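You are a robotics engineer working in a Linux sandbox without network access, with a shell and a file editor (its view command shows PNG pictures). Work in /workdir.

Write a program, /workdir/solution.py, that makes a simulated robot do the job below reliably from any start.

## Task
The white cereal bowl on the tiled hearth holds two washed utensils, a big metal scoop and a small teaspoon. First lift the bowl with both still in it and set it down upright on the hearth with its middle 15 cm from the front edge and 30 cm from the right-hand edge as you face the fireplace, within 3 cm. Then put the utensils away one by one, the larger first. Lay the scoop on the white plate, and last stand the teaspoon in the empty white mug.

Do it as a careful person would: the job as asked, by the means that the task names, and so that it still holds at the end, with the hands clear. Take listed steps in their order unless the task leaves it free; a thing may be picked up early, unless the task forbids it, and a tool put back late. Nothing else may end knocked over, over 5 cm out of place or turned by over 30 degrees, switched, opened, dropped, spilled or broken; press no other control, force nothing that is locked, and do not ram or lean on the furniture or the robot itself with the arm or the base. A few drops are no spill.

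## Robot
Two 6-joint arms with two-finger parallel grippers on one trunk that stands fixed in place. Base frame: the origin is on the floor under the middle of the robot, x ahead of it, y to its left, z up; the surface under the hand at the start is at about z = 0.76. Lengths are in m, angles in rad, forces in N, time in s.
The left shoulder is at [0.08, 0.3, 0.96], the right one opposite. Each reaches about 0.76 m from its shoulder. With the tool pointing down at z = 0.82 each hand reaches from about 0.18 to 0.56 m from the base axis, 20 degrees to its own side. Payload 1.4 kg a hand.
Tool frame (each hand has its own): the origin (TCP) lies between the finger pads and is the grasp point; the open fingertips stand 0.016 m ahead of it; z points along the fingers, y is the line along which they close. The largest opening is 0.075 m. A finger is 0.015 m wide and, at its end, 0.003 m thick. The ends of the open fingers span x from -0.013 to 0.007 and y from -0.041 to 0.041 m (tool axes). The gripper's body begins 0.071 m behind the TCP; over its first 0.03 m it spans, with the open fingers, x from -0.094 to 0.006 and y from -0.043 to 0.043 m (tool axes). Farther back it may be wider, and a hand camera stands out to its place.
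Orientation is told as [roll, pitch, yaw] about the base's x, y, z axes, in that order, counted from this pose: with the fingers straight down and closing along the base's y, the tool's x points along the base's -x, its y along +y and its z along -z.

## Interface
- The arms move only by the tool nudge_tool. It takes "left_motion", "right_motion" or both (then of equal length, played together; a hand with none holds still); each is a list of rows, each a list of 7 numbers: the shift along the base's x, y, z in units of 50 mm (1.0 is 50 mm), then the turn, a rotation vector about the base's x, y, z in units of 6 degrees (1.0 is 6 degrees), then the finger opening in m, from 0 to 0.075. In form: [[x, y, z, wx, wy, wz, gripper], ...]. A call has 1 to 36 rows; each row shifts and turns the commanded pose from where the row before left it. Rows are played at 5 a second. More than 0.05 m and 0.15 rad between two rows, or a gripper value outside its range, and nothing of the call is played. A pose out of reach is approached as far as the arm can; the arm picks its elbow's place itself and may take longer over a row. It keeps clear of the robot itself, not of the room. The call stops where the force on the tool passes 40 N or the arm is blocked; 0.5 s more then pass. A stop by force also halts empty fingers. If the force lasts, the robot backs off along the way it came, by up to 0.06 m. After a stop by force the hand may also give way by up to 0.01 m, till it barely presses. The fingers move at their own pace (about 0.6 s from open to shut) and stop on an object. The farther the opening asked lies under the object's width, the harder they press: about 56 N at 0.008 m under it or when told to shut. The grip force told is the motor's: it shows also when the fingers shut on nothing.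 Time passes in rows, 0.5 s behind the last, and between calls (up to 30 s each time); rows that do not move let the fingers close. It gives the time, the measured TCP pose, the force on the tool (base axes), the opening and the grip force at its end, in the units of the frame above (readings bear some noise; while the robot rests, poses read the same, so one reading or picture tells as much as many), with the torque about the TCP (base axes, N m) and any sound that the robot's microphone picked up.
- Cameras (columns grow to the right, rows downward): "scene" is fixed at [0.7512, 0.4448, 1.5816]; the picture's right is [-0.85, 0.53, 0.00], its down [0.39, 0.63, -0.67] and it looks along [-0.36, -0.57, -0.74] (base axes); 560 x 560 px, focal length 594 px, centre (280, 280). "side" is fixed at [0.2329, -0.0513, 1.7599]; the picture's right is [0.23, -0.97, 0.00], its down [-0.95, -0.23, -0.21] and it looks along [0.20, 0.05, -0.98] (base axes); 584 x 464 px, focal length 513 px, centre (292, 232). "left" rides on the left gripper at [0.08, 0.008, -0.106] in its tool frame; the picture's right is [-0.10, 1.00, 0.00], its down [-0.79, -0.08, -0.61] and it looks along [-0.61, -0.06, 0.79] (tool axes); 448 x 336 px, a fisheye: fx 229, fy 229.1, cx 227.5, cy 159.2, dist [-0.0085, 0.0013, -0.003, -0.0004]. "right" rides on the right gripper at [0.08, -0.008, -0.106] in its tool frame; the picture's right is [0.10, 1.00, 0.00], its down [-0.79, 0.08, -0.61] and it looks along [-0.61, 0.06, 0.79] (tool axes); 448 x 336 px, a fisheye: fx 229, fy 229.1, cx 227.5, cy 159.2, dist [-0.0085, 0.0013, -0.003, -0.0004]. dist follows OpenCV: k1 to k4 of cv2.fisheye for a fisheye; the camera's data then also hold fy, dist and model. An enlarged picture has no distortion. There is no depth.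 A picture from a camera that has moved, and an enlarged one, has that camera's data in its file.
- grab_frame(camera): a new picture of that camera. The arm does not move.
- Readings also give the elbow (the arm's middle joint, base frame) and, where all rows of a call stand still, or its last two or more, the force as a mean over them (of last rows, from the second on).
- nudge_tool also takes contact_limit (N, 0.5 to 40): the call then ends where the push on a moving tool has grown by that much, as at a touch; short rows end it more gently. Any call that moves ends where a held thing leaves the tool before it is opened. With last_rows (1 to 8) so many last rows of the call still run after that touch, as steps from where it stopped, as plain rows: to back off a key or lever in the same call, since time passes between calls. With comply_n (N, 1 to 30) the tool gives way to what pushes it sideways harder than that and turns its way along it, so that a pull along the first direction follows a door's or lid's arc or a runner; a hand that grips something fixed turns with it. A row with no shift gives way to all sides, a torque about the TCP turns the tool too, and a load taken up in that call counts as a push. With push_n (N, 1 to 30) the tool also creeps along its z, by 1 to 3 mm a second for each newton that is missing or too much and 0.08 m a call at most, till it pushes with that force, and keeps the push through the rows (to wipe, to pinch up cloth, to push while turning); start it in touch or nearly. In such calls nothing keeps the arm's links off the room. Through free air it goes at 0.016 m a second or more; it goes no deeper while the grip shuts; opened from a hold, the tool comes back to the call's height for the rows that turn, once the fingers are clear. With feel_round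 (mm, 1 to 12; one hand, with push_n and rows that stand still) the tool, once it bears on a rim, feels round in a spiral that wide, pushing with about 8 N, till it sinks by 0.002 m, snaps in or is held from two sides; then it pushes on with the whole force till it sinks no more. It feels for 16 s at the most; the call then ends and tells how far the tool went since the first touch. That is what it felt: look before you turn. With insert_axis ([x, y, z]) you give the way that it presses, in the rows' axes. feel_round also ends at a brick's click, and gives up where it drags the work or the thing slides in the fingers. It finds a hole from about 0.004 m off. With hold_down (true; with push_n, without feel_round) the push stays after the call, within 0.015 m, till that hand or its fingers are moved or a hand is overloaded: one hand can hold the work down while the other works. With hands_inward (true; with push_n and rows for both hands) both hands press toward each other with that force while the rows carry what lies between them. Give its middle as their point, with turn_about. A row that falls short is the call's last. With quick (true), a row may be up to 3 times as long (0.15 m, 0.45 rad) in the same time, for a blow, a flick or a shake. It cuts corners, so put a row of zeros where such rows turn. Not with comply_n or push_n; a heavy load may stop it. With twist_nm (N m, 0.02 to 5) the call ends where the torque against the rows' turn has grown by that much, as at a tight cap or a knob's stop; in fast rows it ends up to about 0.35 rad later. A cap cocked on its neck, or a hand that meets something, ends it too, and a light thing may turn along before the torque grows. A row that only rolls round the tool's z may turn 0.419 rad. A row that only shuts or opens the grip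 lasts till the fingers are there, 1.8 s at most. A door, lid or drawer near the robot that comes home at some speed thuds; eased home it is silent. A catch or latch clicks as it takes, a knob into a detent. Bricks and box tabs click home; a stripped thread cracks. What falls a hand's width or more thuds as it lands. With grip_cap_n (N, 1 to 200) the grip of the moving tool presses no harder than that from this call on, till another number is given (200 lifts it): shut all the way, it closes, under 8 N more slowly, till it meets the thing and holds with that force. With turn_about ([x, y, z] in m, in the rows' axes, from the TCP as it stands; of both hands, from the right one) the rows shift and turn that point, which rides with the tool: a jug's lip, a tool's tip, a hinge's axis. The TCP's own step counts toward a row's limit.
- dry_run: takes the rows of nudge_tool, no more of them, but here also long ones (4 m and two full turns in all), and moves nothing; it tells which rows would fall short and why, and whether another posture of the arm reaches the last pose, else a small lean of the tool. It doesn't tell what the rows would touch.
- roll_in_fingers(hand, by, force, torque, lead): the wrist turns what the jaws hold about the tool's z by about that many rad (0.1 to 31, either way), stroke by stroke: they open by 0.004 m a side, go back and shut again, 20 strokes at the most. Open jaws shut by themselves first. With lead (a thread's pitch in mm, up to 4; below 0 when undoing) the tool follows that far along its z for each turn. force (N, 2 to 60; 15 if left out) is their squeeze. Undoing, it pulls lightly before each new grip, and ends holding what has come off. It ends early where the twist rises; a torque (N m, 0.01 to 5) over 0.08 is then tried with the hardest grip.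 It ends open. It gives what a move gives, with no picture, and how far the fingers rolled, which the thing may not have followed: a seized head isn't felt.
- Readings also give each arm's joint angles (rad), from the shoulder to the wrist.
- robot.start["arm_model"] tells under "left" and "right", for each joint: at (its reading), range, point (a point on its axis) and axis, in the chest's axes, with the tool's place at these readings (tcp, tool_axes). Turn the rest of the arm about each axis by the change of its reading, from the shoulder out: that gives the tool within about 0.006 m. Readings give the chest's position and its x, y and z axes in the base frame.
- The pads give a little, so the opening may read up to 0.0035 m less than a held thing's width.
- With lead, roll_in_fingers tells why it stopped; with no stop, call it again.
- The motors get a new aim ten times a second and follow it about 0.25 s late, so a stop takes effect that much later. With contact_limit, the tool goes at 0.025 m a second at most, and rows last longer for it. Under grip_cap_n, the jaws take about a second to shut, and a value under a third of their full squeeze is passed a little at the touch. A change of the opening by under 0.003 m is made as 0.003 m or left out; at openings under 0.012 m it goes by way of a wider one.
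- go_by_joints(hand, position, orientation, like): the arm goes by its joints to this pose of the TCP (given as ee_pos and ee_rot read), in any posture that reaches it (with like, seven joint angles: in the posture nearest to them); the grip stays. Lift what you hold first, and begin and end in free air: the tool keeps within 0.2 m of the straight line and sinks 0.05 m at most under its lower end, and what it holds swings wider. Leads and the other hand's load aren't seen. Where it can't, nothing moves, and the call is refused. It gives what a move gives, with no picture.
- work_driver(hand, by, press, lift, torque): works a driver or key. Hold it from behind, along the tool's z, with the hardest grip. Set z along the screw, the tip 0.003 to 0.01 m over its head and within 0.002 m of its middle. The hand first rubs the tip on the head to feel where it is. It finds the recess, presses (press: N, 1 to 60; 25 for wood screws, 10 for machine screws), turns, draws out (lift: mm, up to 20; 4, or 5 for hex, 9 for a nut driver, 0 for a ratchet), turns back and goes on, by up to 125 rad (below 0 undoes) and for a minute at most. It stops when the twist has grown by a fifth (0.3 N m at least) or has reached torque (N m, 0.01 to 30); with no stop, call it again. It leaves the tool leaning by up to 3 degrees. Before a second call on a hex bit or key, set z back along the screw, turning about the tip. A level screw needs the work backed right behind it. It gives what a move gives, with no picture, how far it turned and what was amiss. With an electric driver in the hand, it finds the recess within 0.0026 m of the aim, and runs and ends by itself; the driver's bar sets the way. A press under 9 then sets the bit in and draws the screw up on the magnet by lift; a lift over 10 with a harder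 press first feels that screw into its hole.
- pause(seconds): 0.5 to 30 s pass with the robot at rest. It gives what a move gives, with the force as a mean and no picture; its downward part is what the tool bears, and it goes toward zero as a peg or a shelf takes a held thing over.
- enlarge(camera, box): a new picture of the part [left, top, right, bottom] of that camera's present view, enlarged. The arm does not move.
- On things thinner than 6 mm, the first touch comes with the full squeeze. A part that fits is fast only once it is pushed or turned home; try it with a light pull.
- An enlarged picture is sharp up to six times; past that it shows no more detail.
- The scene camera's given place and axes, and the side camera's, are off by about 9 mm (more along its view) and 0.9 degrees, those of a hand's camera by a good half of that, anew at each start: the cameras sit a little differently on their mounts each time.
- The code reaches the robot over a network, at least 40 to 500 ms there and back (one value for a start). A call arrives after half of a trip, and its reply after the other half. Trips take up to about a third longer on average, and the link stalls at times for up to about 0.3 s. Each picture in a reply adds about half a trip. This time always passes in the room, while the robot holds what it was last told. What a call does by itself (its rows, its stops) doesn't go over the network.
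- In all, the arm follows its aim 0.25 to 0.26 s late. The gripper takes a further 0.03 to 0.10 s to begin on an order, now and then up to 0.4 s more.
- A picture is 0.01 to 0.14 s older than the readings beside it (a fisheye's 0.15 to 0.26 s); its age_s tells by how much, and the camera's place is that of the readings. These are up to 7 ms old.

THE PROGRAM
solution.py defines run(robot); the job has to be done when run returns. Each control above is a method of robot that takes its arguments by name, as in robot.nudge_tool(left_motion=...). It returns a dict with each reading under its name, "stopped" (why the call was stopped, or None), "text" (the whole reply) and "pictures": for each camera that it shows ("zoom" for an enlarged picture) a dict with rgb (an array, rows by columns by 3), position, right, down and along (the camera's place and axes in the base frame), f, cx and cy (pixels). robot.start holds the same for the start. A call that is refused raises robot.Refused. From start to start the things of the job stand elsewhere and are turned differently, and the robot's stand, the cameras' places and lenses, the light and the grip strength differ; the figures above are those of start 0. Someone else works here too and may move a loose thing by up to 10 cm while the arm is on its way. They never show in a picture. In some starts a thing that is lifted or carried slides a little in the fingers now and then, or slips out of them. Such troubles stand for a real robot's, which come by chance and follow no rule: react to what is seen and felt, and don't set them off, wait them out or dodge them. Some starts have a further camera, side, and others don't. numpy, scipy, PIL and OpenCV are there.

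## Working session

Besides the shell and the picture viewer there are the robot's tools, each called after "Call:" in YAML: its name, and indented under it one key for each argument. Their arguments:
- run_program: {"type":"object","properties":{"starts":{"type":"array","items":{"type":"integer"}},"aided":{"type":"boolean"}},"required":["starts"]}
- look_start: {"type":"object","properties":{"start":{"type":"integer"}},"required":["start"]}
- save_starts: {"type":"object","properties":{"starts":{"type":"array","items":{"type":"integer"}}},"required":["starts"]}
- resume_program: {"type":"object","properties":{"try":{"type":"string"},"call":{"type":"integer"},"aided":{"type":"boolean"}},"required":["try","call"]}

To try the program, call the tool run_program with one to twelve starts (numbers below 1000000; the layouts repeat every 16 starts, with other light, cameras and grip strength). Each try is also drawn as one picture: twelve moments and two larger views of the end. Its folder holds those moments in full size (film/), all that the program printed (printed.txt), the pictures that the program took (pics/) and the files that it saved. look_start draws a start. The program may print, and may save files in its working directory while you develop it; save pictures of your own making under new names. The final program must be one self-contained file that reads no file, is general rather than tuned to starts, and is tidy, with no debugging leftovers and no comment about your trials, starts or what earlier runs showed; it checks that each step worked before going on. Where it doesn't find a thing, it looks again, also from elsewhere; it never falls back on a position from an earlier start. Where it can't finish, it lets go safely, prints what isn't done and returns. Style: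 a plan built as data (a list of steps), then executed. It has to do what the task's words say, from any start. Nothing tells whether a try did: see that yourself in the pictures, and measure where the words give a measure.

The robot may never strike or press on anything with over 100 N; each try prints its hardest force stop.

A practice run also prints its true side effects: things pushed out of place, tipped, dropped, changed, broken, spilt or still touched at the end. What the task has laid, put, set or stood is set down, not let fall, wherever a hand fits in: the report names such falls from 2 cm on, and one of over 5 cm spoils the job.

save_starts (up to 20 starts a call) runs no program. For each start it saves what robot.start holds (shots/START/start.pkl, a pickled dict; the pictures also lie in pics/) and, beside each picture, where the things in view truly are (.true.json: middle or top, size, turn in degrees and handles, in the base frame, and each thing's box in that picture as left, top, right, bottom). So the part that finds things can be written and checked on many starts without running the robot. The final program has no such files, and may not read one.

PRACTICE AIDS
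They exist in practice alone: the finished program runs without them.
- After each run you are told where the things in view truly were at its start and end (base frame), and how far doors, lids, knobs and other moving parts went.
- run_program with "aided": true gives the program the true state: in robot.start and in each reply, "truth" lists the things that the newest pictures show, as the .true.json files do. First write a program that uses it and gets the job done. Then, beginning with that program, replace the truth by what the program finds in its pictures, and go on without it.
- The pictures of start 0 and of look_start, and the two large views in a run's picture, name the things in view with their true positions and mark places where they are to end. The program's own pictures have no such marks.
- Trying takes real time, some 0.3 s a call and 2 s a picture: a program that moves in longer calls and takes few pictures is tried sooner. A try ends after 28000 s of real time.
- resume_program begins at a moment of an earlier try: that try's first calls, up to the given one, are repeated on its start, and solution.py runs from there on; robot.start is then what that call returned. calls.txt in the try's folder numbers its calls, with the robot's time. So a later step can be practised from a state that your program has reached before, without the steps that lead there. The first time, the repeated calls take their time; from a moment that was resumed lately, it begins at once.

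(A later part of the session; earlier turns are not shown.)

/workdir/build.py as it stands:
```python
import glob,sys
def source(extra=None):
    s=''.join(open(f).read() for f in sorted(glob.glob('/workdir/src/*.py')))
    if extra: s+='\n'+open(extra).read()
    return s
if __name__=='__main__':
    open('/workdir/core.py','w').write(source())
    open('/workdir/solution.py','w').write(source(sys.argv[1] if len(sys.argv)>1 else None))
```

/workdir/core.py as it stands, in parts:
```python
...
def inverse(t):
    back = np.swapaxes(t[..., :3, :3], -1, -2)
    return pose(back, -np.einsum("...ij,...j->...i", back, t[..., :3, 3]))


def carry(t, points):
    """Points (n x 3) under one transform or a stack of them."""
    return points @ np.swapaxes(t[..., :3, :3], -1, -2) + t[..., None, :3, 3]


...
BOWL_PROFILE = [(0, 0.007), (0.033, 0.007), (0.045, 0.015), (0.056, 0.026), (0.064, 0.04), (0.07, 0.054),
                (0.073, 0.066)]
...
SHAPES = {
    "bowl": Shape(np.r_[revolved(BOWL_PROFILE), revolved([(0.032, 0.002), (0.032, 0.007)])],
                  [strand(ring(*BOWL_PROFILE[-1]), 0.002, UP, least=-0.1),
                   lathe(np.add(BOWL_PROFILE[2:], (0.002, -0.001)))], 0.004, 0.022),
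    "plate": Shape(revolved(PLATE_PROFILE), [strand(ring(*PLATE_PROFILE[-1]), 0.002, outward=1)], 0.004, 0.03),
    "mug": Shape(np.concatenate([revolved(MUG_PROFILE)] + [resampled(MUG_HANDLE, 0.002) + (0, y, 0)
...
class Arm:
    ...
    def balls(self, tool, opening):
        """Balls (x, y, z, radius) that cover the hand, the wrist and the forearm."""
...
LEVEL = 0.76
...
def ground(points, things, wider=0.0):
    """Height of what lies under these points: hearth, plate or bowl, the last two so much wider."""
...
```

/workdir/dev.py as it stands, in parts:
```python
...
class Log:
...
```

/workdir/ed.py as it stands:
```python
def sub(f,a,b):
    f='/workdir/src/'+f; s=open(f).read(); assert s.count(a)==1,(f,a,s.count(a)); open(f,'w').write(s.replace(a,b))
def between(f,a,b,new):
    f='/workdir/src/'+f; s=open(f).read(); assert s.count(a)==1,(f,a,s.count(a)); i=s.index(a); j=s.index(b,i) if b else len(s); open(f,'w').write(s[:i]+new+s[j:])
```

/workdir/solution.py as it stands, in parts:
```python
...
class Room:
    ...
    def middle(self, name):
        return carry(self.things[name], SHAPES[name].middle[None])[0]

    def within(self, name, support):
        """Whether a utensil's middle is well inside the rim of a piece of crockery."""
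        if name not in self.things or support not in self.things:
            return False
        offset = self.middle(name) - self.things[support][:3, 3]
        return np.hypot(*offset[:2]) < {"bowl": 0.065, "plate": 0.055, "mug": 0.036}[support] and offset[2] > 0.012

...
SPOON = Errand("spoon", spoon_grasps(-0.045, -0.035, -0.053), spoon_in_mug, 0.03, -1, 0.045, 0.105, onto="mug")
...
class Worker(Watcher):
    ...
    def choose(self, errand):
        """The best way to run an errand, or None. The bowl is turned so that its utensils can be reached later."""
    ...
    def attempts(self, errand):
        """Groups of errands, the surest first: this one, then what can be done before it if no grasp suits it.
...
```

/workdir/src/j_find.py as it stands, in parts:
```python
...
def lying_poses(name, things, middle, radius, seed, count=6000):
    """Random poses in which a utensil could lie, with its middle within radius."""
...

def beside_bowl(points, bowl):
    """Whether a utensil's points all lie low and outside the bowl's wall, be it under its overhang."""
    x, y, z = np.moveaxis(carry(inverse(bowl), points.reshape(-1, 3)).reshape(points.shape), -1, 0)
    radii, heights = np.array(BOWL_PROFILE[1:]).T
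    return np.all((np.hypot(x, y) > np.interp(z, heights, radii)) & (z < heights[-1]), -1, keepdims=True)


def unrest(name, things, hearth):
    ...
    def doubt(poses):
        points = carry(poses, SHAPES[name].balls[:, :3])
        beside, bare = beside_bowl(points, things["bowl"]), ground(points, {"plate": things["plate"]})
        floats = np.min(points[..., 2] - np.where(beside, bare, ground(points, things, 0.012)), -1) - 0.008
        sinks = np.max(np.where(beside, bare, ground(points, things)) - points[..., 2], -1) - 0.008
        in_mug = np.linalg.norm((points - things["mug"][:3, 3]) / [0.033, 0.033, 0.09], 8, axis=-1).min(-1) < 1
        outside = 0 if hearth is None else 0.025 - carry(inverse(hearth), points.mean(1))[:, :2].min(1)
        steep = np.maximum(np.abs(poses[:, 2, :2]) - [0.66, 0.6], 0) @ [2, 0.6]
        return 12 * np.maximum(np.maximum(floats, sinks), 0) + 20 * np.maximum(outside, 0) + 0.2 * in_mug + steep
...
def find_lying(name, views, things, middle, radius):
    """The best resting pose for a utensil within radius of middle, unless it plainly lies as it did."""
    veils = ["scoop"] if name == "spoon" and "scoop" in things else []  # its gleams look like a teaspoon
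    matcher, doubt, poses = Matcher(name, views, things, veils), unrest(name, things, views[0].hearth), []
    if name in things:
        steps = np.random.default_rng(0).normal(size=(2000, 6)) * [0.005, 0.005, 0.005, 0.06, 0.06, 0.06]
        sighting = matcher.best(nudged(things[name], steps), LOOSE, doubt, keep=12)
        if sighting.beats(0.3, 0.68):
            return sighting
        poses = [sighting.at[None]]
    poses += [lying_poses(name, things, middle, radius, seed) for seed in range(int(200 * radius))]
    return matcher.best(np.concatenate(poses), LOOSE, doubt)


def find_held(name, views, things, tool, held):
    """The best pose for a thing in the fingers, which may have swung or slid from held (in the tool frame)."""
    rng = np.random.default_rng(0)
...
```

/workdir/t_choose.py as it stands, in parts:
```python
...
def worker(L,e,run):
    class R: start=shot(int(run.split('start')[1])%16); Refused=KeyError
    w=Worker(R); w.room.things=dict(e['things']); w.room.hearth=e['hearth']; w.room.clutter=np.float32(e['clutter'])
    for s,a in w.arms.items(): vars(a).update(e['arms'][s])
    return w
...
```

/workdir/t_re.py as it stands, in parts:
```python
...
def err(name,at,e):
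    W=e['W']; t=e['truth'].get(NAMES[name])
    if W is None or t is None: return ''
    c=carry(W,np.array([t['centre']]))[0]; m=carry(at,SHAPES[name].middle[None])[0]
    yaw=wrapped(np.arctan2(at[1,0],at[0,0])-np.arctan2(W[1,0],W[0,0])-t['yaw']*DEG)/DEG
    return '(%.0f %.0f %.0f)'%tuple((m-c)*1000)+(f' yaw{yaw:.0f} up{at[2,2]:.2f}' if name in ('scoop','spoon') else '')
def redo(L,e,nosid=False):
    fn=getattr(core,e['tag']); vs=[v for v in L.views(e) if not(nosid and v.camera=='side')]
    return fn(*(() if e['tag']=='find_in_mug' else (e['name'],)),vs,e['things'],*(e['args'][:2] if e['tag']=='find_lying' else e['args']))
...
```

```bash
cd /workdir; python - <<'E'
from ed import *
between('j_find.py','def beside_bowl(points, bowl):','        in_mug = np.linalg.norm','''def under_overhang(points, bowl):
    """Which of a utensil's points are under the bowl's overhang, if all of them lie low and outside its wall."""
    x, y, z = np.moveaxis(carry(inverse(bowl), points), -1, 0)
    out, (radii, heights) = np.hypot(x, y), np.array(BOWL_PROFILE[1:]).T
    outside = (out > np.interp(z, heights, radii)) & (z < heights[-1])
    return outside.all(-1, keepdims=True) & (out < radii[-1] + 0.012)


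def unrest(name, things, hearth):
    """How far a utensil floats, sinks into something, stands on edge or end, or lies off the hearth."""
    def doubt(poses):
        points = carry(poses, SHAPES[name].balls[:, :3])
        under = under_overhang(points, things["bowl"])
        floats = np.min(points[..., 2] - np.where(under, LEVEL, ground(points, things, 0.012)), -1) - 0.008
        sinks = np.max(np.where(under, LEVEL, ground(points, things)) - points[..., 2], -1) - 0.008
''')
sub('j_find.py','''    poses += [lying_poses(name, things, middle, radius, seed) for seed in range(int(200 * radius))]
''','''    poses += [lying_poses(name, things, middle, radius, seed) for seed in range(int(200 * radius))]
    bowl = things["bowl"][:3, 3]
    if abs(np.linalg.norm((middle - bowl)[:2]) - 0.1) < radius:  # it may lie on the tiles, close to the bowl's foot
        near = (middle, radius) if radius < 0.11 else (bowl, 0.11)
        poses += [lying_poses(name, {}, *near, seed) for seed in range(int(100 * near[1]))]
''')
E
python build.py; cat t_re.py | tail -12 >/dev/null; (timeout 400 python t_re.py find_lying spoon 050_start17:125,129,178 > /tmp/a.txt 2>&1 &) ; timeout 400 python - <<'E'
from t_re import *
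import random
for run in ('049_start17','049_start6'):
    L=Log(run)
    for k,e in enumerate(L.log):
        if e['tag']=='find_lying':
            t=time.time(); r=redo(L,e)
            print(run,k,e['name'],'was %.2f %.2f %.2f'%e['result'],err(e['name'],e['at'],e),'| now %.2f %.2f %.2f'%(r.score,r.seen,r.agrees),err(e['name'],r.at,e),f'{time.time()-t:.1f}s',flush=True)
E
cat /tmp/a.txt
```

```text
049_start17 15 scoop was 0.64 1.50 0.72 (-1 1 -1) yaw0 up0.99 | now 0.64 1.50 0.72 (-1 1 -1) yaw0 up0.99 6.2s
049_start17 24 scoop was 0.62 1.49 0.71 (-1 1 -3) yaw1 up0.99 | now 0.62 1.49 0.71 (-1 1 -3) yaw1 up0.99 0.4s
049_start17 25 spoon was 0.35 0.65 0.80 (-7 -1 5) yaw7 up-1.00 | now 0.35 0.65 0.80 (-7 -1 5) yaw7 up-1.00 4.5s
049_start17 67 scoop was 0.59 1.41 0.69 (-0 2 -2) yaw1 up0.99 | now 0.59 1.41 0.69 (-0 2 -2) yaw1 up0.99 0.5s
049_start17 68 spoon was 0.26 0.63 0.65 (-10 5 10) yaw13 up-0.90 | now 0.26 0.63 0.65 (-10 5 10) yaw13 up-0.90 4.7s
049_start17 73 scoop was 0.73 1.66 0.70 (-1 1 -2) yaw1 up0.99 | now 0.73 1.66 0.70 (-1 1 -2) yaw1 up0.99 0.5s
049_start17 113 scoop was 0.71 1.56 0.76 (-3 2 -1) yaw-1 up0.98 | now 0.71 1.56 0.76 (-3 2 -1) yaw-1 up0.98 0.7s
049_start17 114 spoon was 0.57 1.39 0.71 (0 -0 4) yaw1 up-0.87 | now 0.57 1.39 0.71 (0 -0 4) yaw1 up-0.87 0.4s
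049_start17 119 spoon was 0.41 0.69 0.85 (-1 1 -0) yaw1 up-1.00 | now 0.41 0.69 0.85 (-1 1 -0) yaw1 up-1.00 0.9s
049_start17 162 scoop was 0.69 1.56 0.75 (-3 3 -2) yaw-0 up0.97 | now 0.69 1.56 0.75 (-3 3 -2) yaw-0 up0.97 0.4s
049_start17 163 spoon was 0.00 1.06 0.24 (-11 41 -65) yaw-3 up-0.96 | now 0.00 1.06 0.24 (-11 41 -65) yaw-3 up-0.96 4.5s
049_start6 15 scoop was 0.60 1.31 0.75 (-1 1 -1) yaw0 up0.99 | now 0.60 1.31 0.75 (-1 1 -1) yaw0 up0.99 6.1s
049_start6 24 scoop was 0.59 1.30 0.75 (-1 1 -1) yaw0 up0.99 | now 0.59 1.30 0.75 (-1 1 -1) yaw0 up0.99 0.5s
049_start6 25 spoon was 0.11 0.25 0.68 (3 -0 -8) yaw-7 up0.95 | now 0.11 0.25 0.68 (3 -0 -8) yaw-7 up0.95 4.1s
049_start6 67 scoop was 0.52 1.16 0.70 (-0 -2 -4) yaw-0 up0.99 | now 0.52 1.16 0.70 (-0 -2 -4) yaw-0 up0.99 0.5s
049_start6 68 spoon was 0.20 0.41 0.73 (-7 1 -1) yaw4 up0.98 | now 0.20 0.41 0.73 (-7 1 -1) yaw4 up0.98 4.1s
049_start6 73 scoop was 0.50 1.59 0.52 (-0 0 -1) yaw-0 up0.99 | now 0.50 1.59 0.52 (-0 0 -1) yaw-0 up0.99 5.6s
049_start6 114 scoop was 0.71 1.37 0.86 (-1 1 -3) yaw0 up0.99 | now 0.71 1.37 0.86 (-1 1 -3) yaw0 up0.99 0.4s
049_start6 115 spoon was 0.61 1.23 0.80 (-3 -2 -1) yaw-1 up0.93 | now 0.61 1.23 0.80 (-3 -2 -1) yaw-1 up0.93 0.5s
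049_start6 120 spoon was 0.50 0.87 0.86 (-1 -0 -2) yaw-2 up0.95 | now 0.50 0.87 0.86 (-2 -0 -2) yaw-2 up0.94 0.9s
049_start6 129 spoon was 0.20 0.96 0.38 (1 -23 -66) yaw1 up0.76 | now 0.20 0.96 0.38 (1 -23 -66) yaw2 up0.77 5.4s
049_start6 166 scoop was 0.71 1.37 0.85 (-1 1 -3) yaw0 up0.99 | now 0.71 1.37 0.85 (-1 1 -3) yaw0 up0.99 0.6s
049_start6 167 spoon was 0.09 1.52 0.31 (3 37 -57) yaw-3 up-0.81 | now 0.09 1.52 0.31 (3 37 -57) yaw-3 up-0.81 5.9s
050_start17 125 lying spoon was 0.22 1.71 0.36 (-8 1 39) yaw-8 up-0.62 | now 0.42 1.03 0.61 (-1 -1 1) yaw1 up-0.79 28.8s
050_start17 129 lying spoon was 0.24 2.15 0.44 (-3 14 41) yaw177 up0.05 | now 0.65 1.45 0.72 (-1 -2 0) yaw1 up-0.91 7.3s
050_start17 178 lying spoon was 0.24 1.86 0.47 (-1 11 28) yaw176 up-0.34 | now 0.65 1.46 0.71 (-2 -2 1) yaw0 up-0.97 7.1s
```

```bash
cd /workdir; cat t_choose.py | head -40; cat t_mk.py | head -30
```

```text
"""t_choose.py RUN [nth]: redo a logged choice of a way for the bowl"""
from dev import *; from core import *; import sys,time
np.set_printoptions(precision=3,suppress=True,linewidth=200)
def worker(L,e,run):
    class R: start=shot(int(run.split('start')[1])%16); Refused=KeyError
    w=Worker(R); w.room.things=dict(e['things']); w.room.hearth=e['hearth']; w.room.clutter=np.float32(e['clutter'])
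    for s,a in w.arms.items(): vars(a).update(e['arms'][s])
    return w
if __name__=='__main__':
  for run in sys.argv[1:]:
    L=Log(run); e=next(e for e in L.log if e['tag']=='choose'); w=worker(L,e,run)
    if 'shaker' not in w.room.things:
        W=next(x['W'] for x in L.log if x.get('W') is not None); c=carry(W,np.array([e['truth']['salt shaker']['centre']]))[0]; w.room.things['shaker']=pose(np.eye(3),np.r_[c[:2],0.76])
    t=time.time(); arms=w.arms.values(); ol=outlook(arms,w.room); print(run,'outlook',ol.round(1))
    for way in all_ways(arms,w.room,BOWL,(bowl_at_goal(w.room)[0],ol),each=True)[:6]:
        start=w.room.things['bowl']@way.grasp; ends=shifted(np.array([start,way.place@way.grasp]),BOWL.rise*UP); load=w.load_of(BOWL,start)
        p,c=w.route(way.arm,*ends,load); k=np.argmin(np.abs(bowl_at_goal(w.room)[0]-way.place).sum((1,2)))
        print(' ',way.arm.side,f'cost{way.cost:.1f} (outlook {ol[k]:.1f}) route{c:.1f} top{p[:,2,3].max()-start[2,3]:.3f} spin{SPINS[k]/DEG:.0f} sag',sizes(way.arm.sag(start,load)),sizes(way.arm.sag(ends[1],load)),'margins',way.arm.margin(ends),'z',start[:3,2],way.grasp[:3,3])
from dev import *; from core import *; import sys
L=Log('027_start17')
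pl={e['n']:e for e in L.log if e['tag']=='play'}
a0=pl[34]['aims'][-1]; aims=pl[41]['aims']
np.set_printoptions(precision=3,suppress=True,linewidth=200)
print(np.c_[aims[:16,:3,3]])
src=''.join(open(f'src/{f}.py').read() for f in ('a_geom','d_kin'))
src+=f'''
A0=np.array({a0.tolist()}); AIMS=np.array({aims.tolist()})
def run(robot):
    np.set_printoptions(precision=3,suppress=True,linewidth=200)
    aim=A0; f=open('exp.txt','w')
    for part in [list(range(k,k+3)) for k in range(0,36,3)]:
        aims=AIMS[part]
        steps=step_between(np.r_[[aim],aims[:-1]],aims)/np.repeat([0.05,6*DEG],3)
        r=robot.nudge_tool(left_motion=np.c_[steps,np.zeros(len(steps))].tolist()); aim=aims[-1]
        t=[t for t in robot.grab_frame(camera='scene')['truth'] if t['name']=='cereal bowl']
        rd=read_pose(r,'left'); print(part[-1],r['time'],r['stopped'],rd[:3,3],r['left_width'],r['left_gripper_force'],t and t[0]['centre'],file=f)
        if r['stopped']: print(r['text'],file=f); break
'''
open('solution.py','w').write(src)
```

```bash
cd /workdir; cat > t_under.py <<'E'
from t_re import *; from t_choose import worker
run='050_start17'; L=Log(run); e=[e for e in L.log if e['tag']=='choose'][-1]; w=worker(L,e,run)
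x=L.log[129]; r=redo(L,x); w.room.things=dict(x['things'],spoon=r.at); w.bowl_carried=True
print(w.room.within('spoon','bowl'),w.room.middle('spoon')-w.room.things['bowl'][:3,3])
for k,errands in enumerate(w.attempts(SPOON)):
    t=time.time(); ways=[(er,w.choose(er)) for er in errands]
    print(k,[(er.onto,way and (way.arm.side,round(way.cost,2),way.grasp[:3,3].round(3))) for er,way in ways],'%.0fs'%(time.time()-t),flush=True)
    if any(way for _,way in ways): break
E
timeout 280 python t_under.py; python build.py; python -m pyflakes solution.py 2>&1 | head; awk 'length>120' solution.py | wc -l; grep -n "truth\|open(\|pickle" solution.py; rm -rf src_051; cp -r src src_051; md5sum solution.py
```

```text
False [-0.063  0.025  0.008]
0 [('mug', ('right', np.float64(3.99), array([-0.059,  0.005, -0.006])))] 0s
python3.13: No module named pyflakes
0
c02af45f96d30a22884a9534af41bce5  solution.py
```

Call:
run_program:
  starts: [212,213,214,215,216,217,218,219,220,221,222,223]

```text
start 212: the program ran to its end; ended at 428 s after 174 calls; force stops 0; side effects: none; picture: runs/051_start212/film.png
truly, at the start (base frame, m): cereal bowl middle [0.71, 0.137, 0.794], turned -90.0 degrees; hearth front strip top [0.495, 0.45, 0.76], turned -90.0 degrees; popcorn scoop middle [0.735, 0.133, 0.841], turned -77.0 degrees; side plate middle [0.533, 0.449, 0.77], turned -124.0 degrees; teaspoon middle [0.71, 0.136, 0.824], turned -90.0 degrees; mug middle [0.469, 0.233, 0.807], turned 94.0 degrees; tumbler middle [0.71, -0.25, 0.806], turned -90.0 degrees; salt shaker middle [0.69, -0.003, 0.804], turned -90.0 degrees
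truly, at the end (base frame, m): cereal bowl middle [0.498, -0.205, 0.794], turned 142.0 degrees; hearth front strip top [0.495, 0.45, 0.76], turned -90.0 degrees; popcorn scoop middle [0.524, 0.441, 0.792], turned -136.0 degrees; side plate middle [0.533, 0.449, 0.77], turned -124.0 degrees; teaspoon middle [0.426, 0.155, 0.829], turned -74.0 degrees; mug middle [0.429, 0.157, 0.807], turned 97.0 degrees
truly, parts that move: orange can ring pull turns from 0 (shut) to 100 (open) degrees: -0 at the start, -0 to -0 on the way, -0 at the end; recorder record button slides from 0 (shut) to 2 (open) mm: -0 at the start, -0 to -0 on the way, -0 at the end; recorder pause button slides from 0 (shut) to 2 (open) mm: -0 at the start, -0 to -0 on the way, -0 at the end
All done.

start 213: the program ran to its end; ended at 367 s after 133 calls; force stops 0; side effects: none; picture: runs/051_start213/film.png
truly, at the start (base frame, m): cereal bowl middle [0.604, -0.02, 0.794], turned -90.0 degrees; hearth front strip top [0.445, 0.4, 0.76], turned -90.0 degrees; popcorn scoop middle [0.628, -0.023, 0.841], turned -78.0 degrees; side plate middle [0.509, 0.205, 0.77], turned -79.0 degrees; teaspoon middle [0.604, -0.021, 0.824], turned -90.0 degrees; mug middle [0.411, -0.077, 0.807], turned -133.0 degrees; salt shaker middle [0.584, -0.16, 0.804], turned -90.0 degrees; tumbler middle [0.66, -0.3, 0.806], turned -90.0 degrees; popcorn bowl middle [0.765, 0.537, 0.825], turned -90.0 degrees
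truly, at the end (base frame, m): cereal bowl middle [0.447, -0.25, 0.794], turned -43.0 degrees; hearth front strip top [0.445, 0.4, 0.76], turned -90.0 degrees; popcorn scoop middle [0.525, 0.185, 0.79], turned -57.0 degrees; side plate middle [0.509, 0.205, 0.77], turned -79.0 degrees; teaspoon middle [0.443, -0.077, 0.832], turned 151.0 degrees; mug middle [0.411, -0.077, 0.807], turned -133.0 degrees
truly, parts that move: orange can ring pull turns from 0 (shut) to 100 (open) degrees: -0 at the start, -0 to -0 on the way, -0 at the end
All done.

start 214: the program ran to its end; ended at 320 s after 133 calls; force stops 0; side effects: none; picture: runs/051_start214/film.png
truly, at the start (base frame, m): cereal bowl middle [0.71, -0.03, 0.794], turned -90.0 degrees; hearth front strip top [0.495, 0.35, 0.76], turned -90.0 degrees; popcorn scoop middle [0.734, -0.033, 0.841], turned -78.0 degrees; side plate middle [0.556, 0.211, 0.77], turned 151.0 degrees; teaspoon middle [0.71, -0.031, 0.824], turned -90.0 degrees; mug middle [0.451, -0.147, 0.807], turned 177.0 degrees; tumbler middle [0.71, -0.35, 0.806], turned -90.0 degrees; salt shaker middle [0.69, -0.17, 0.804], turned -90.0 degrees
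truly, at the end (base frame, m): cereal bowl middle [0.508, -0.295, 0.794], turned -85.0 degrees; hearth front strip top [0.495, 0.35, 0.76], turned -90.0 degrees; popcorn scoop middle [0.572, 0.185, 0.789], turned -70.0 degrees; side plate middle [0.556, 0.211, 0.77], turned 151.0 degrees; teaspoon middle [0.484, -0.125, 0.834], turned -139.0 degrees; mug middle [0.451, -0.147, 0.807], turned 177.0 degrees
truly, parts that move: orange can ring pull turns from 0 (shut) to 100 (open) degrees: -0 at the start, -0 to -0 on the way, -0 at the end
All done.

start 215: the program ran to its end; ended at 312 s after 130 calls; force stops 0; side effects: none; picture: runs/051_start215/film.png
truly, at the start (base frame, m): cereal bowl middle [0.66, -0.082, 0.794], turned -90.0 degrees; hearth front strip top [0.445, 0.4, 0.76], turned -90.0 degrees; popcorn scoop middle [0.685, -0.085, 0.841], turned -77.0 degrees; side plate middle [0.419, 0.161, 0.77], turned 47.0 degrees; teaspoon middle [0.66, -0.083, 0.824], turned -90.0 degrees; mug middle [0.489, -0.095, 0.807], turned 97.0 degrees; salt shaker middle [0.64, -0.222, 0.804], turned -90.0 degrees; tumbler middle [0.66, -0.3, 0.806], turned -90.0 degrees; popcorn bowl middle [0.765, 0.537, 0.825], turned -90.0 degrees
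truly, at the end (base frame, m): cereal bowl middle [0.451, -0.25, 0.794], turned -61.0 degrees; hearth front strip top [0.445, 0.4, 0.76], turned -90.0 degrees; popcorn scoop middle [0.438, 0.147, 0.79], turned -44.0 degrees; side plate middle [0.419, 0.161, 0.77], turned 46.0 degrees; teaspoon middle [0.509, -0.128, 0.832], turned 122.0 degrees; mug middle [0.489, -0.095, 0.807], turned 97.0 degrees
truly, parts that move: orange can ring pull turns from 0 (shut) to 100 (open) degrees: -0 at the start, -0 to -0 on the way, -0 at the end
All done.

start 216: the program ran to its end; ended at 338 s after 128 calls; force stops 0; side effects: none; picture: runs/051_start216/film.png
truly, at the start (base frame, m): cereal bowl middle [0.709, 0.03, 0.794], turned -90.0 degrees; hearth front strip top [0.395, 0.45, 0.76], turned -90.0 degrees; popcorn scoop middle [0.734, 0.026, 0.841], turned -77.0 degrees; side plate middle [0.46, 0.301, 0.77], turned 161.0 degrees; teaspoon middle [0.709, 0.029, 0.824], turned -90.0 degrees; mug middle [0.335, 0.068, 0.807], turned 127.0 degrees; tumbler middle [0.61, -0.25, 0.806], turned -90.0 degrees; salt shaker middle [0.689, -0.11, 0.804], turned -90.0 degrees; popcorn bowl middle [0.715, 0.587, 0.825], turned -90.0 degrees
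truly, at the end (base frame, m): cereal bowl middle [0.4, -0.202, 0.794], turned -77.0 degrees; hearth front strip top [0.395, 0.45, 0.76], turned -90.0 degrees; popcorn scoop middle [0.48, 0.287, 0.79], turned -54.0 degrees; side plate middle [0.46, 0.301, 0.77], turned 161.0 degrees; teaspoon middle [0.325, 0.045, 0.831], turned 24.0 degrees; mug middle [0.335, 0.068, 0.807], turned 127.0 degrees
truly, parts that move: orange can ring pull turns from 0 (shut) to 100 (open) degrees: -0 at the start, -0 to -0 on the way, -0 at the end; sound switch slides from 0 (shut) to 7 (open) mm: 0 at the start, 0 to 0 on the way, 0 at the end; repeat switch slides from 0 (shut) to 7 (open) mm: 0 at the start, 0 to 0 on the way, 0 at the end; recorder pause button slides from 0 (shut) to 2 (open) mm: -0 at the start, -0 to -0 on the way, -0 at the end; recorder counter reset button slides from 0 (shut) to 2 (open) mm: -0 at the start, -0 to -0 on the way, -0 at the end
All done.

start 217: the program ran to its end; ended at 340 s after 130 calls; force stops 0; side effects: none; picture: runs/051_start217/film.png
truly, at the start (base frame, m): cereal bowl middle [0.718, -0.07, 0.794], turned -90.0 degrees; hearth front strip top [0.395, 0.35, 0.76], turned -90.0 degrees; popcorn scoop middle [0.743, -0.074, 0.841], turned -77.0 degrees; side plate middle [0.524, 0.219, 0.77], turned -9.0 degrees; teaspoon middle [0.718, -0.071, 0.824], turned -90.0 degrees; mug middle [0.401, -0.011, 0.807], turned -65.0 degrees; tumbler middle [0.61, -0.35, 0.806], turned -90.0 degrees; salt shaker middle [0.698, -0.21, 0.804], turned -90.0 degrees; popcorn bowl middle [0.715, 0.487, 0.825], turned -90.0 degrees
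truly, at the end (base frame, m): cereal bowl middle [0.404, -0.296, 0.794], turned -156.0 degrees; hearth front strip top [0.395, 0.35, 0.76], turned -90.0 degrees; popcorn scoop middle [0.505, 0.216, 0.791], turned -150.0 degrees; side plate middle [0.524, 0.219, 0.77], turned -9.0 degrees; teaspoon middle [0.412, -0.002, 0.829], turned -177.0 degrees; mug middle [0.401, -0.011, 0.807], turned -65.0 degrees; tumbler middle [0.61, -0.35, 0.806], turned -90.0 degrees
truly, parts that move: orange can ring pull turns from 0 (shut) to 100 (open) degrees: -0 at the start, -0 to -0 on the way, -0 at the end; recorder stop button slides from 0 (shut) to 2 (open) mm: -0 at the start, -0 to -0 on the way, -0 at the end; cassette slot flap turns from 0 (shut) to 90 (open) degrees: -0 at the start, -0 to -0 on the way, -0 at the end; recorder pause button slides from 0 (shut) to 2 (open) mm: -0 at the start, -0 to -0 on the way, -0 at the end; recorder fast forward button slides from 0 (shut) to 2 (open) mm: -0 at the start, -0 to -0 on the way, -0 at the end; recorder record button slides from 0 (shut) to 2 (open) mm: -0 at the start, -0 to -0 on the way, -0 at the end; recorder counter reset button slides from 0 (shut) to 2 (open) mm: -0 at the start, -0 to -0 on the way, -0 at the end
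All done.

start 218: the program ran to its end; ended at 636 s after 229 calls; force stops 0; side effects: none; picture: runs/051_start218/film.png
truly, at the start (base frame, m): cereal bowl middle [0.687, 0.447, 0.794], turned -45.0 degrees; hearth front strip top [0.103, 0.456, 0.76], turned -45.0 degrees; popcorn scoop middle [0.708, 0.462, 0.841], turned -32.0 degrees; side plate middle [0.461, 0.503, 0.77], turned -45.0 degrees; teaspoon middle [0.688, 0.446, 0.824], turned -45.0 degrees; mug middle [0.45, 0.199, 0.807], turned -143.0 degrees; popcorn bowl middle [0.232, 0.779, 0.825], turned -45.0 degrees; orange can ring pull middle [0.518, 0.704, 0.888], turned to -0.0 degrees (shut 0.0, open 100.0); orange drink can middle [0.515, 0.702, 0.825], turned -63.0 degrees
truly, at the end (base frame, m): cereal bowl middle [0.56, 0.004, 0.794], turned -124.0 degrees; popcorn scoop middle [0.486, 0.503, 0.79], turned -16.0 degrees; side plate middle [0.461, 0.503, 0.77], turned -45.0 degrees; teaspoon middle [0.443, 0.2, 0.831], turned 31.0 degrees; mug middle [0.45, 0.199, 0.807], turned -143.0 degrees; popcorn bowl middle [0.232, 0.779, 0.825], turned -45.0 degrees; orange can ring pull middle [0.518, 0.704, 0.888], turned to -0.0 degrees (shut 0.0, open 100.0); orange drink can middle [0.515, 0.702, 0.825], turned -63.0 degrees; cassette slot flap middle [0.548, 0.866, 0.959], turned to -0.0 degrees (shut 0.0, open 90.0)
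truly, parts that move: orange can ring pull turns from 0 (shut) to 100 (open) degrees: -0 at the start, -0 to -0 on the way, -0 at the end; cassette slot flap turns from 0 (shut) to 90 (open) degrees: -0 at the start, -0 to -0 on the way, -0 at the end; television power button slides from 0 (shut) to 3 (open) mm: -0 at the start, -0 to -0 on the way, -0 at the end; recorder play button slides from 0 (shut) to 2 (open) mm: -0 at the start, -0 to -0 on the way, -0 at the end; recorder rewind button slides from 0 (shut) to 2 (open) mm: -0 at the start, -0 to -0 on the way, -0 at the end; recorder eject button slides from 0 (shut) to 2 (open) mm: -0 at the start, -0 to -0 on the way, -0 at the end; recorder record button slides from 0 (shut) to 2 (open) mm: -0 at the start, -0 to -0 on the way, -0 at the end; recorder pause button slides from 0 (shut) to 2 (open) mm: -0 at the start, -0 to -0 on the way, -0 at the end
Trouble: the teaspoon lies otherwise than it seemed to.
All done.

start 219: the program ran to its end; ended at 360 s after 141 calls; force stops 0; side effects: none; picture: runs/051_start219/film.png
truly, at the start (base frame, m): cereal bowl middle [0.698, 0.03, 0.794], turned -90.0 degrees; hearth front strip top [0.395, 0.45, 0.76], turned -90.0 degrees; popcorn scoop middle [0.721, 0.027, 0.841], turned -79.0 degrees; side plate middle [0.454, 0.301, 0.77], turned -156.0 degrees; teaspoon middle [0.698, 0.029, 0.824], turned -90.0 degrees; mug middle [0.405, 0.011, 0.807], turned -62.0 degrees; tumbler middle [0.61, -0.25, 0.806], turned -90.0 degrees; salt shaker middle [0.678, -0.11, 0.804], turned -90.0 degrees; popcorn bowl middle [0.715, 0.587, 0.825], turned -90.0 degrees
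truly, at the end (base frame, m): cereal bowl middle [0.404, -0.206, 0.794], turned -180.0 degrees; hearth front strip top [0.395, 0.45, 0.76], turned -90.0 degrees; popcorn scoop middle [0.481, 0.293, 0.79], turned -29.0 degrees; side plate middle [0.454, 0.301, 0.77], turned -156.0 degrees; teaspoon middle [0.415, 0.024, 0.831], turned 175.0 degrees; mug middle [0.405, 0.011, 0.807], turned -62.0 degrees
truly, parts that move: orange can ring pull turns from 0 (shut) to 100 (open) degrees: -0 at the start, -0 to -0 on the way, -0 at the end; sound switch slides from 0 (shut) to 7 (open) mm: 0 at the start, 0 to 0 on the way, 0 at the end; repeat switch slides from 0 (shut) to 7 (open) mm: 0 at the start, 0 to 0 on the way, 0 at the end; key lock switch slides from 0 (shut) to 7 (open) mm: 0 at the start, 0 to 0 on the way, 0 at the end; recorder pause button slides from 0 (shut) to 2 (open) mm: -0 at the start, -0 to -0 on the way, -0 at the end; recorder record button slides from 0 (shut) to 2 (open) mm: -0 at the start, -0 to -0 on the way, -0 at the end; recorder fast forward button slides from 0 (shut) to 2 (open) mm: -0 at the start, -0 to -0 on the way, -0 at the end; recorder counter reset button slides from 0 (shut) to 2 (open) mm: -0 at the start, -0 to -0 on the way, -0 at the end
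All done.

start 220: the program ran to its end; ended at 296 s after 132 calls; force stops 0; side effects: none; picture: runs/051_start220/film.png
truly, at the start (base frame, m): cereal bowl middle [0.54, -0.07, 0.794], turned -90.0 degrees; hearth front strip top [0.395, 0.35, 0.76], turned -90.0 degrees; popcorn scoop middle [0.565, -0.074, 0.841], turned -77.0 degrees; side plate middle [0.478, 0.18, 0.77], turned -121.0 degrees; teaspoon middle [0.54, -0.071, 0.824], turned -90.0 degrees; mug middle [0.288, -0.116, 0.807], turned 106.0 degrees; salt shaker middle [0.52, -0.21, 0.804], turned -90.0 degrees; tumbler middle [0.61, -0.35, 0.806], turned -90.0 degrees; popcorn bowl middle [0.715, 0.487, 0.825], turned -90.0 degrees
truly, at the end (base frame, m): cereal bowl middle [0.4, -0.292, 0.794], turned -163.0 degrees; hearth front strip top [0.395, 0.35, 0.76], turned -90.0 degrees; popcorn scoop middle [0.465, 0.174, 0.792], turned -136.0 degrees; side plate middle [0.478, 0.18, 0.77], turned -121.0 degrees; teaspoon middle [0.297, -0.114, 0.83], turned -120.0 degrees; mug middle [0.288, -0.116, 0.807], turned 106.0 degrees; tumbler middle [0.61, -0.35, 0.806], turned -90.0 degrees
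truly, parts that move: cassette slot flap turns from 0 (shut) to 90 (open) degrees: -0 at the start, -0 to -0 on the way, -0 at the end; selector sixth input button slides from 0 (shut) to 3 (open) mm: -0 at the start, -0 to -0 on the way, -0 at the end; orange can ring pull turns from 0 (shut) to 100 (open) degrees: -0 at the start, -0 to -0 on the way, -0 at the end; recorder stop button slides from 0 (shut) to 2 (open) mm: -0 at the start, -0 to -0 on the way, -0 at the end; sound switch slides from 0 (shut) to 7 (open) mm: 0 at the start, 0 to 0 on the way, 0 at the end; recorder fast forward button slides from 0 (shut) to 2 (open) mm: -0 at the start, -0 to -0 on the way, -0 at the end; recorder play button slides from 0 (shut) to 2 (open) mm: -0 at the start, -0 to -0 on the way, -0 at the end
All done.

start 221: the program ran to its end; ended at 427 s after 161 calls; force stops 0; side effects: none; picture: runs/051_start221/film.png
truly, at the start (base frame, m): cereal bowl middle [0.61, 0.013, 0.794], turned -90.0 degrees; hearth front strip top [0.395, 0.35, 0.76], turned -90.0 degrees; popcorn scoop middle [0.635, 0.01, 0.841], turned -77.0 degrees; side plate middle [0.402, 0.298, 0.77], turned -169.0 degrees; teaspoon middle [0.61, 0.012, 0.824], turned -90.0 degrees; mug middle [0.38, -0.065, 0.807], turned -135.0 degrees; tumbler middle [0.61, -0.35, 0.806], turned -90.0 degrees; salt shaker middle [0.59, -0.127, 0.804], turned -90.0 degrees; popcorn bowl middle [0.715, 0.487, 0.825], turned -90.0 degrees
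truly, at the end (base frame, m): cereal bowl middle [0.393, -0.292, 0.794], turned -127.0 degrees; hearth front strip top [0.395, 0.35, 0.76], turned -90.0 degrees; popcorn scoop middle [0.394, 0.289, 0.793], turned -121.0 degrees; side plate middle [0.402, 0.298, 0.77], turned -169.0 degrees; teaspoon middle [0.403, -0.037, 0.83], turned -136.0 degrees; mug middle [0.38, -0.065, 0.807], turned -135.0 degrees; tumbler middle [0.61, -0.35, 0.806], turned -90.0 degrees
truly, parts that move: orange can ring pull turns from 0 (shut) to 100 (open) degrees: -0 at the start, -0 to -0 on the way, -0 at the end; cassette slot flap turns from 0 (shut) to 90 (open) degrees: -0 at the start, -0 to -0 on the way, -0 at the end; recorder stop button slides from 0 (shut) to 2 (open) mm: -0 at the start, -0 to -0 on the way, -0 at the end; selector sixth input button slides from 0 (shut) to 3 (open) mm: -0 at the start, -0 to -0 on the way, -0 at the end; selector fifth input button slides from 0 (shut) to 3 (open) mm: -0 at the start, -0 to -0 on the way, -0 at the end; recorder fast forward button slides from 0 (shut) to 2 (open) mm: -0 at the start, -0 to -0 on the way, -0 at the end; recorder play button slides from 0 (shut) to 2 (open) mm: -0 at the start, -0 to -0 on the way, -0 at the end; recorder counter reset button slides from 0 (shut) to 2 (open) mm: -0 at the start, -0 to -0 on the way, -0 at the end
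Trouble: the hearth's edges are not plain to see.
All done.

start 222: the program ran to its end; ended at 279 s after 127 calls; force stops 0; side effects: none; picture: runs/051_start222/film.png
truly, at the start (base frame, m): cereal bowl middle [0.66, 0.015, 0.794], turned -90.0 degrees; hearth front strip top [0.445, 0.4, 0.76], turned -90.0 degrees; popcorn scoop middle [0.685, 0.011, 0.841], turned -77.0 degrees; side plate middle [0.425, 0.187, 0.77], turned 88.0 degrees; teaspoon middle [0.66, 0.014, 0.824], turned -90.0 degrees; mug middle [0.41, -0.01, 0.807], turned -48.0 degrees; tumbler middle [0.66, -0.3, 0.806], turned -90.0 degrees; salt shaker middle [0.64, -0.125, 0.804], turned -90.0 degrees; popcorn bowl middle [0.765, 0.537, 0.825], turned -90.0 degrees
truly, at the end (base frame, m): cereal bowl middle [0.451, -0.247, 0.794], turned -84.0 degrees; hearth front strip top [0.445, 0.4, 0.76], turned -90.0 degrees; popcorn scoop middle [0.448, 0.173, 0.79], turned -44.0 degrees; side plate middle [0.425, 0.187, 0.77], turned 88.0 degrees; teaspoon middle [0.396, 0.023, 0.83], turned -94.0 degrees; mug middle [0.41, -0.01, 0.807], turned -48.0 degrees
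truly, parts that move: orange can ring pull turns from 0 (shut) to 100 (open) degrees: -0 at the start, -0 to -0 on the way, -0 at the end
All done.

start 223: the program ran to its end; ended at 350 s after 140 calls; force stops 0; side effects: none; picture: runs/051_start223/film.png
truly, at the start (base frame, m): cereal bowl middle [0.669, 0.03, 0.794], turned -90.0 degrees; hearth front strip top [0.495, 0.45, 0.76], turned -90.0 degrees; popcorn scoop middle [0.694, 0.026, 0.841], turned -77.0 degrees; side plate middle [0.539, 0.282, 0.77], turned -136.0 degrees; teaspoon middle [0.669, 0.029, 0.824], turned -90.0 degrees; mug middle [0.403, 0.008, 0.807], turned -97.0 degrees; salt shaker middle [0.649, -0.11, 0.804], turned -90.0 degrees; tumbler middle [0.71, -0.25, 0.806], turned -90.0 degrees
truly, at the end (base frame, m): cereal bowl middle [0.499, -0.194, 0.794], turned -113.0 degrees; hearth front strip top [0.495, 0.45, 0.76], turned -90.0 degrees; popcorn scoop middle [0.55, 0.25, 0.789], turned -75.0 degrees; side plate middle [0.539, 0.282, 0.77], turned -136.0 degrees; teaspoon middle [0.424, 0.026, 0.831], turned 172.0 degrees; mug middle [0.403, 0.008, 0.807], turned -97.0 degrees
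truly, parts that move: orange can ring pull turns from 0 (shut) to 100 (open) degrees: -0 at the start, -0 to -0 on the way, -0 at the end
All done.
```

View /workdir/runs/051_start212/film.png

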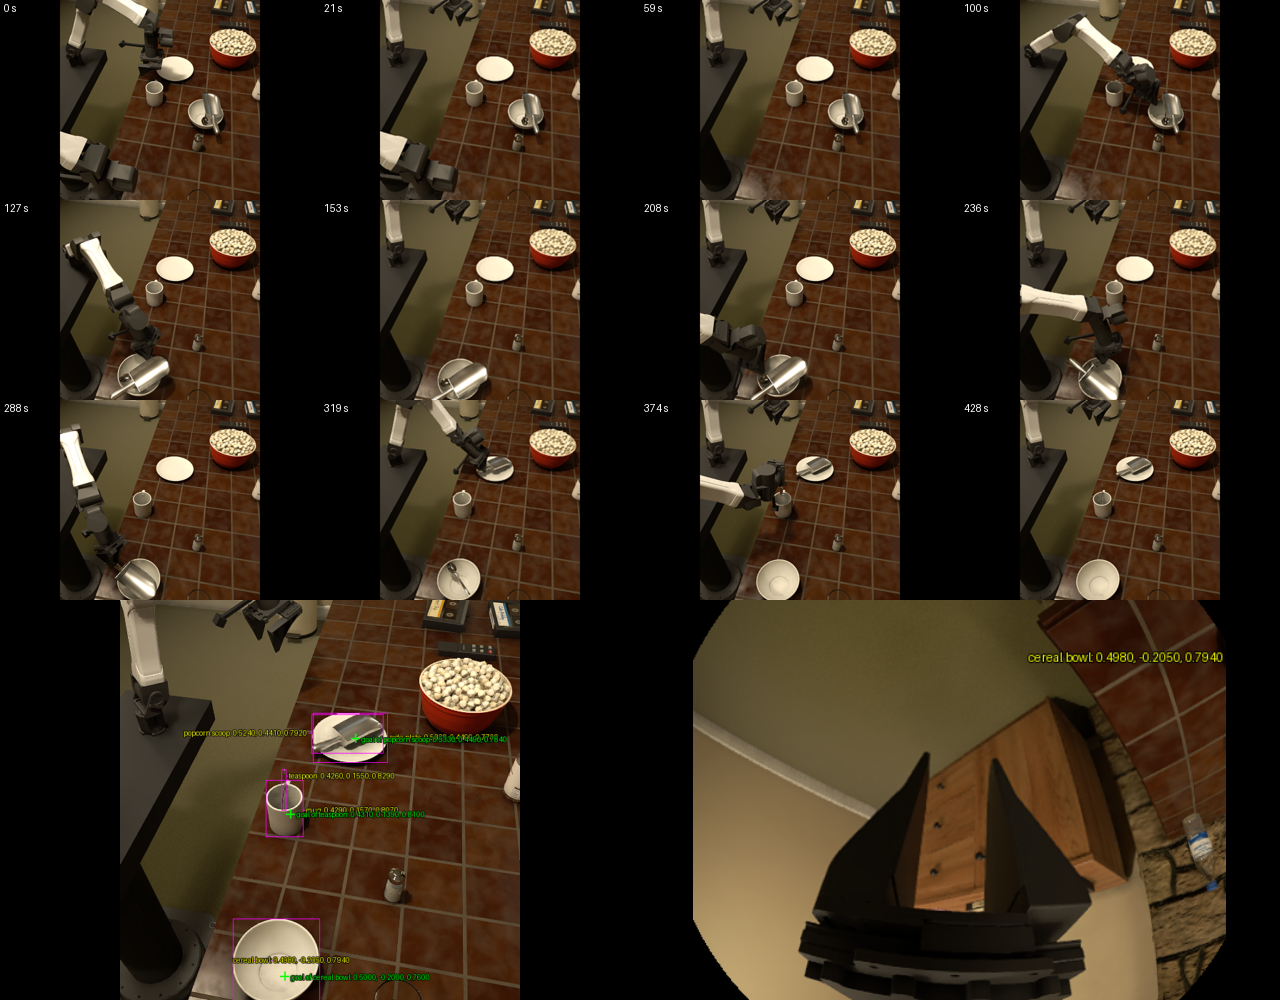

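View /workdir/runs/051_start218/film.png

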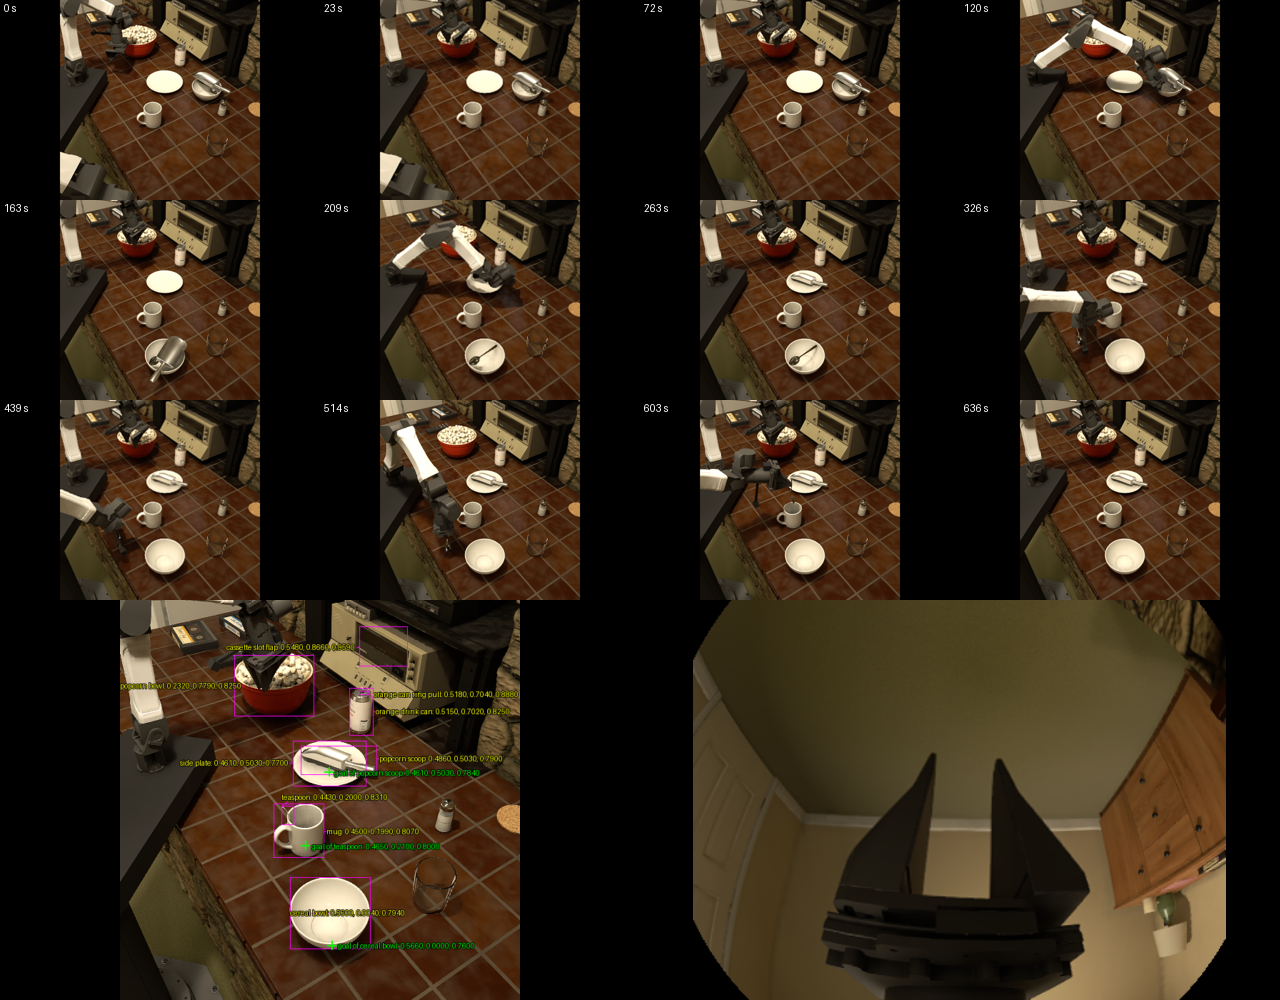

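```bash
cd /workdir; md5sum solution.py runs/051_start212/solution.py; for r in runs/051_start2*; do echo "$r gbj=$(grep -c go_by $r/calls.txt)"; done; python - <<'E'
from PIL import Image, ImageDraw
import glob
# last film moment of each try
W=400; im=Image.new('RGB',(W*4,W*3))
for i,d in enumerate(sorted(glob.glob('runs/051_start2*'))):
    p=Image.open(sorted(glob.glob(d+'/film/*.png'))[-1]).convert('RGB').resize((W,W)); ImageDraw.Draw(p).text((4,4),d[-3:],fill='yellow'); im.paste(p,((i%4)*W,(i//4)*W))
im.save('/tmp/ends.png')
E
```

```text
c02af45f96d30a22884a9534af41bce5  solution.py
c02af45f96d30a22884a9534af41bce5  runs/051_start212/solution.py
runs/051_start212 gbj=0
runs/051_start213 gbj=0
runs/051_start214 gbj=0
runs/051_start215 gbj=0
runs/051_start216 gbj=0
runs/051_start217 gbj=0
runs/051_start218 gbj=0
runs/051_start219 gbj=0
runs/051_start220 gbj=0
runs/051_start221 gbj=0
runs/051_start222 gbj=0
runs/051_start223 gbj=0
```

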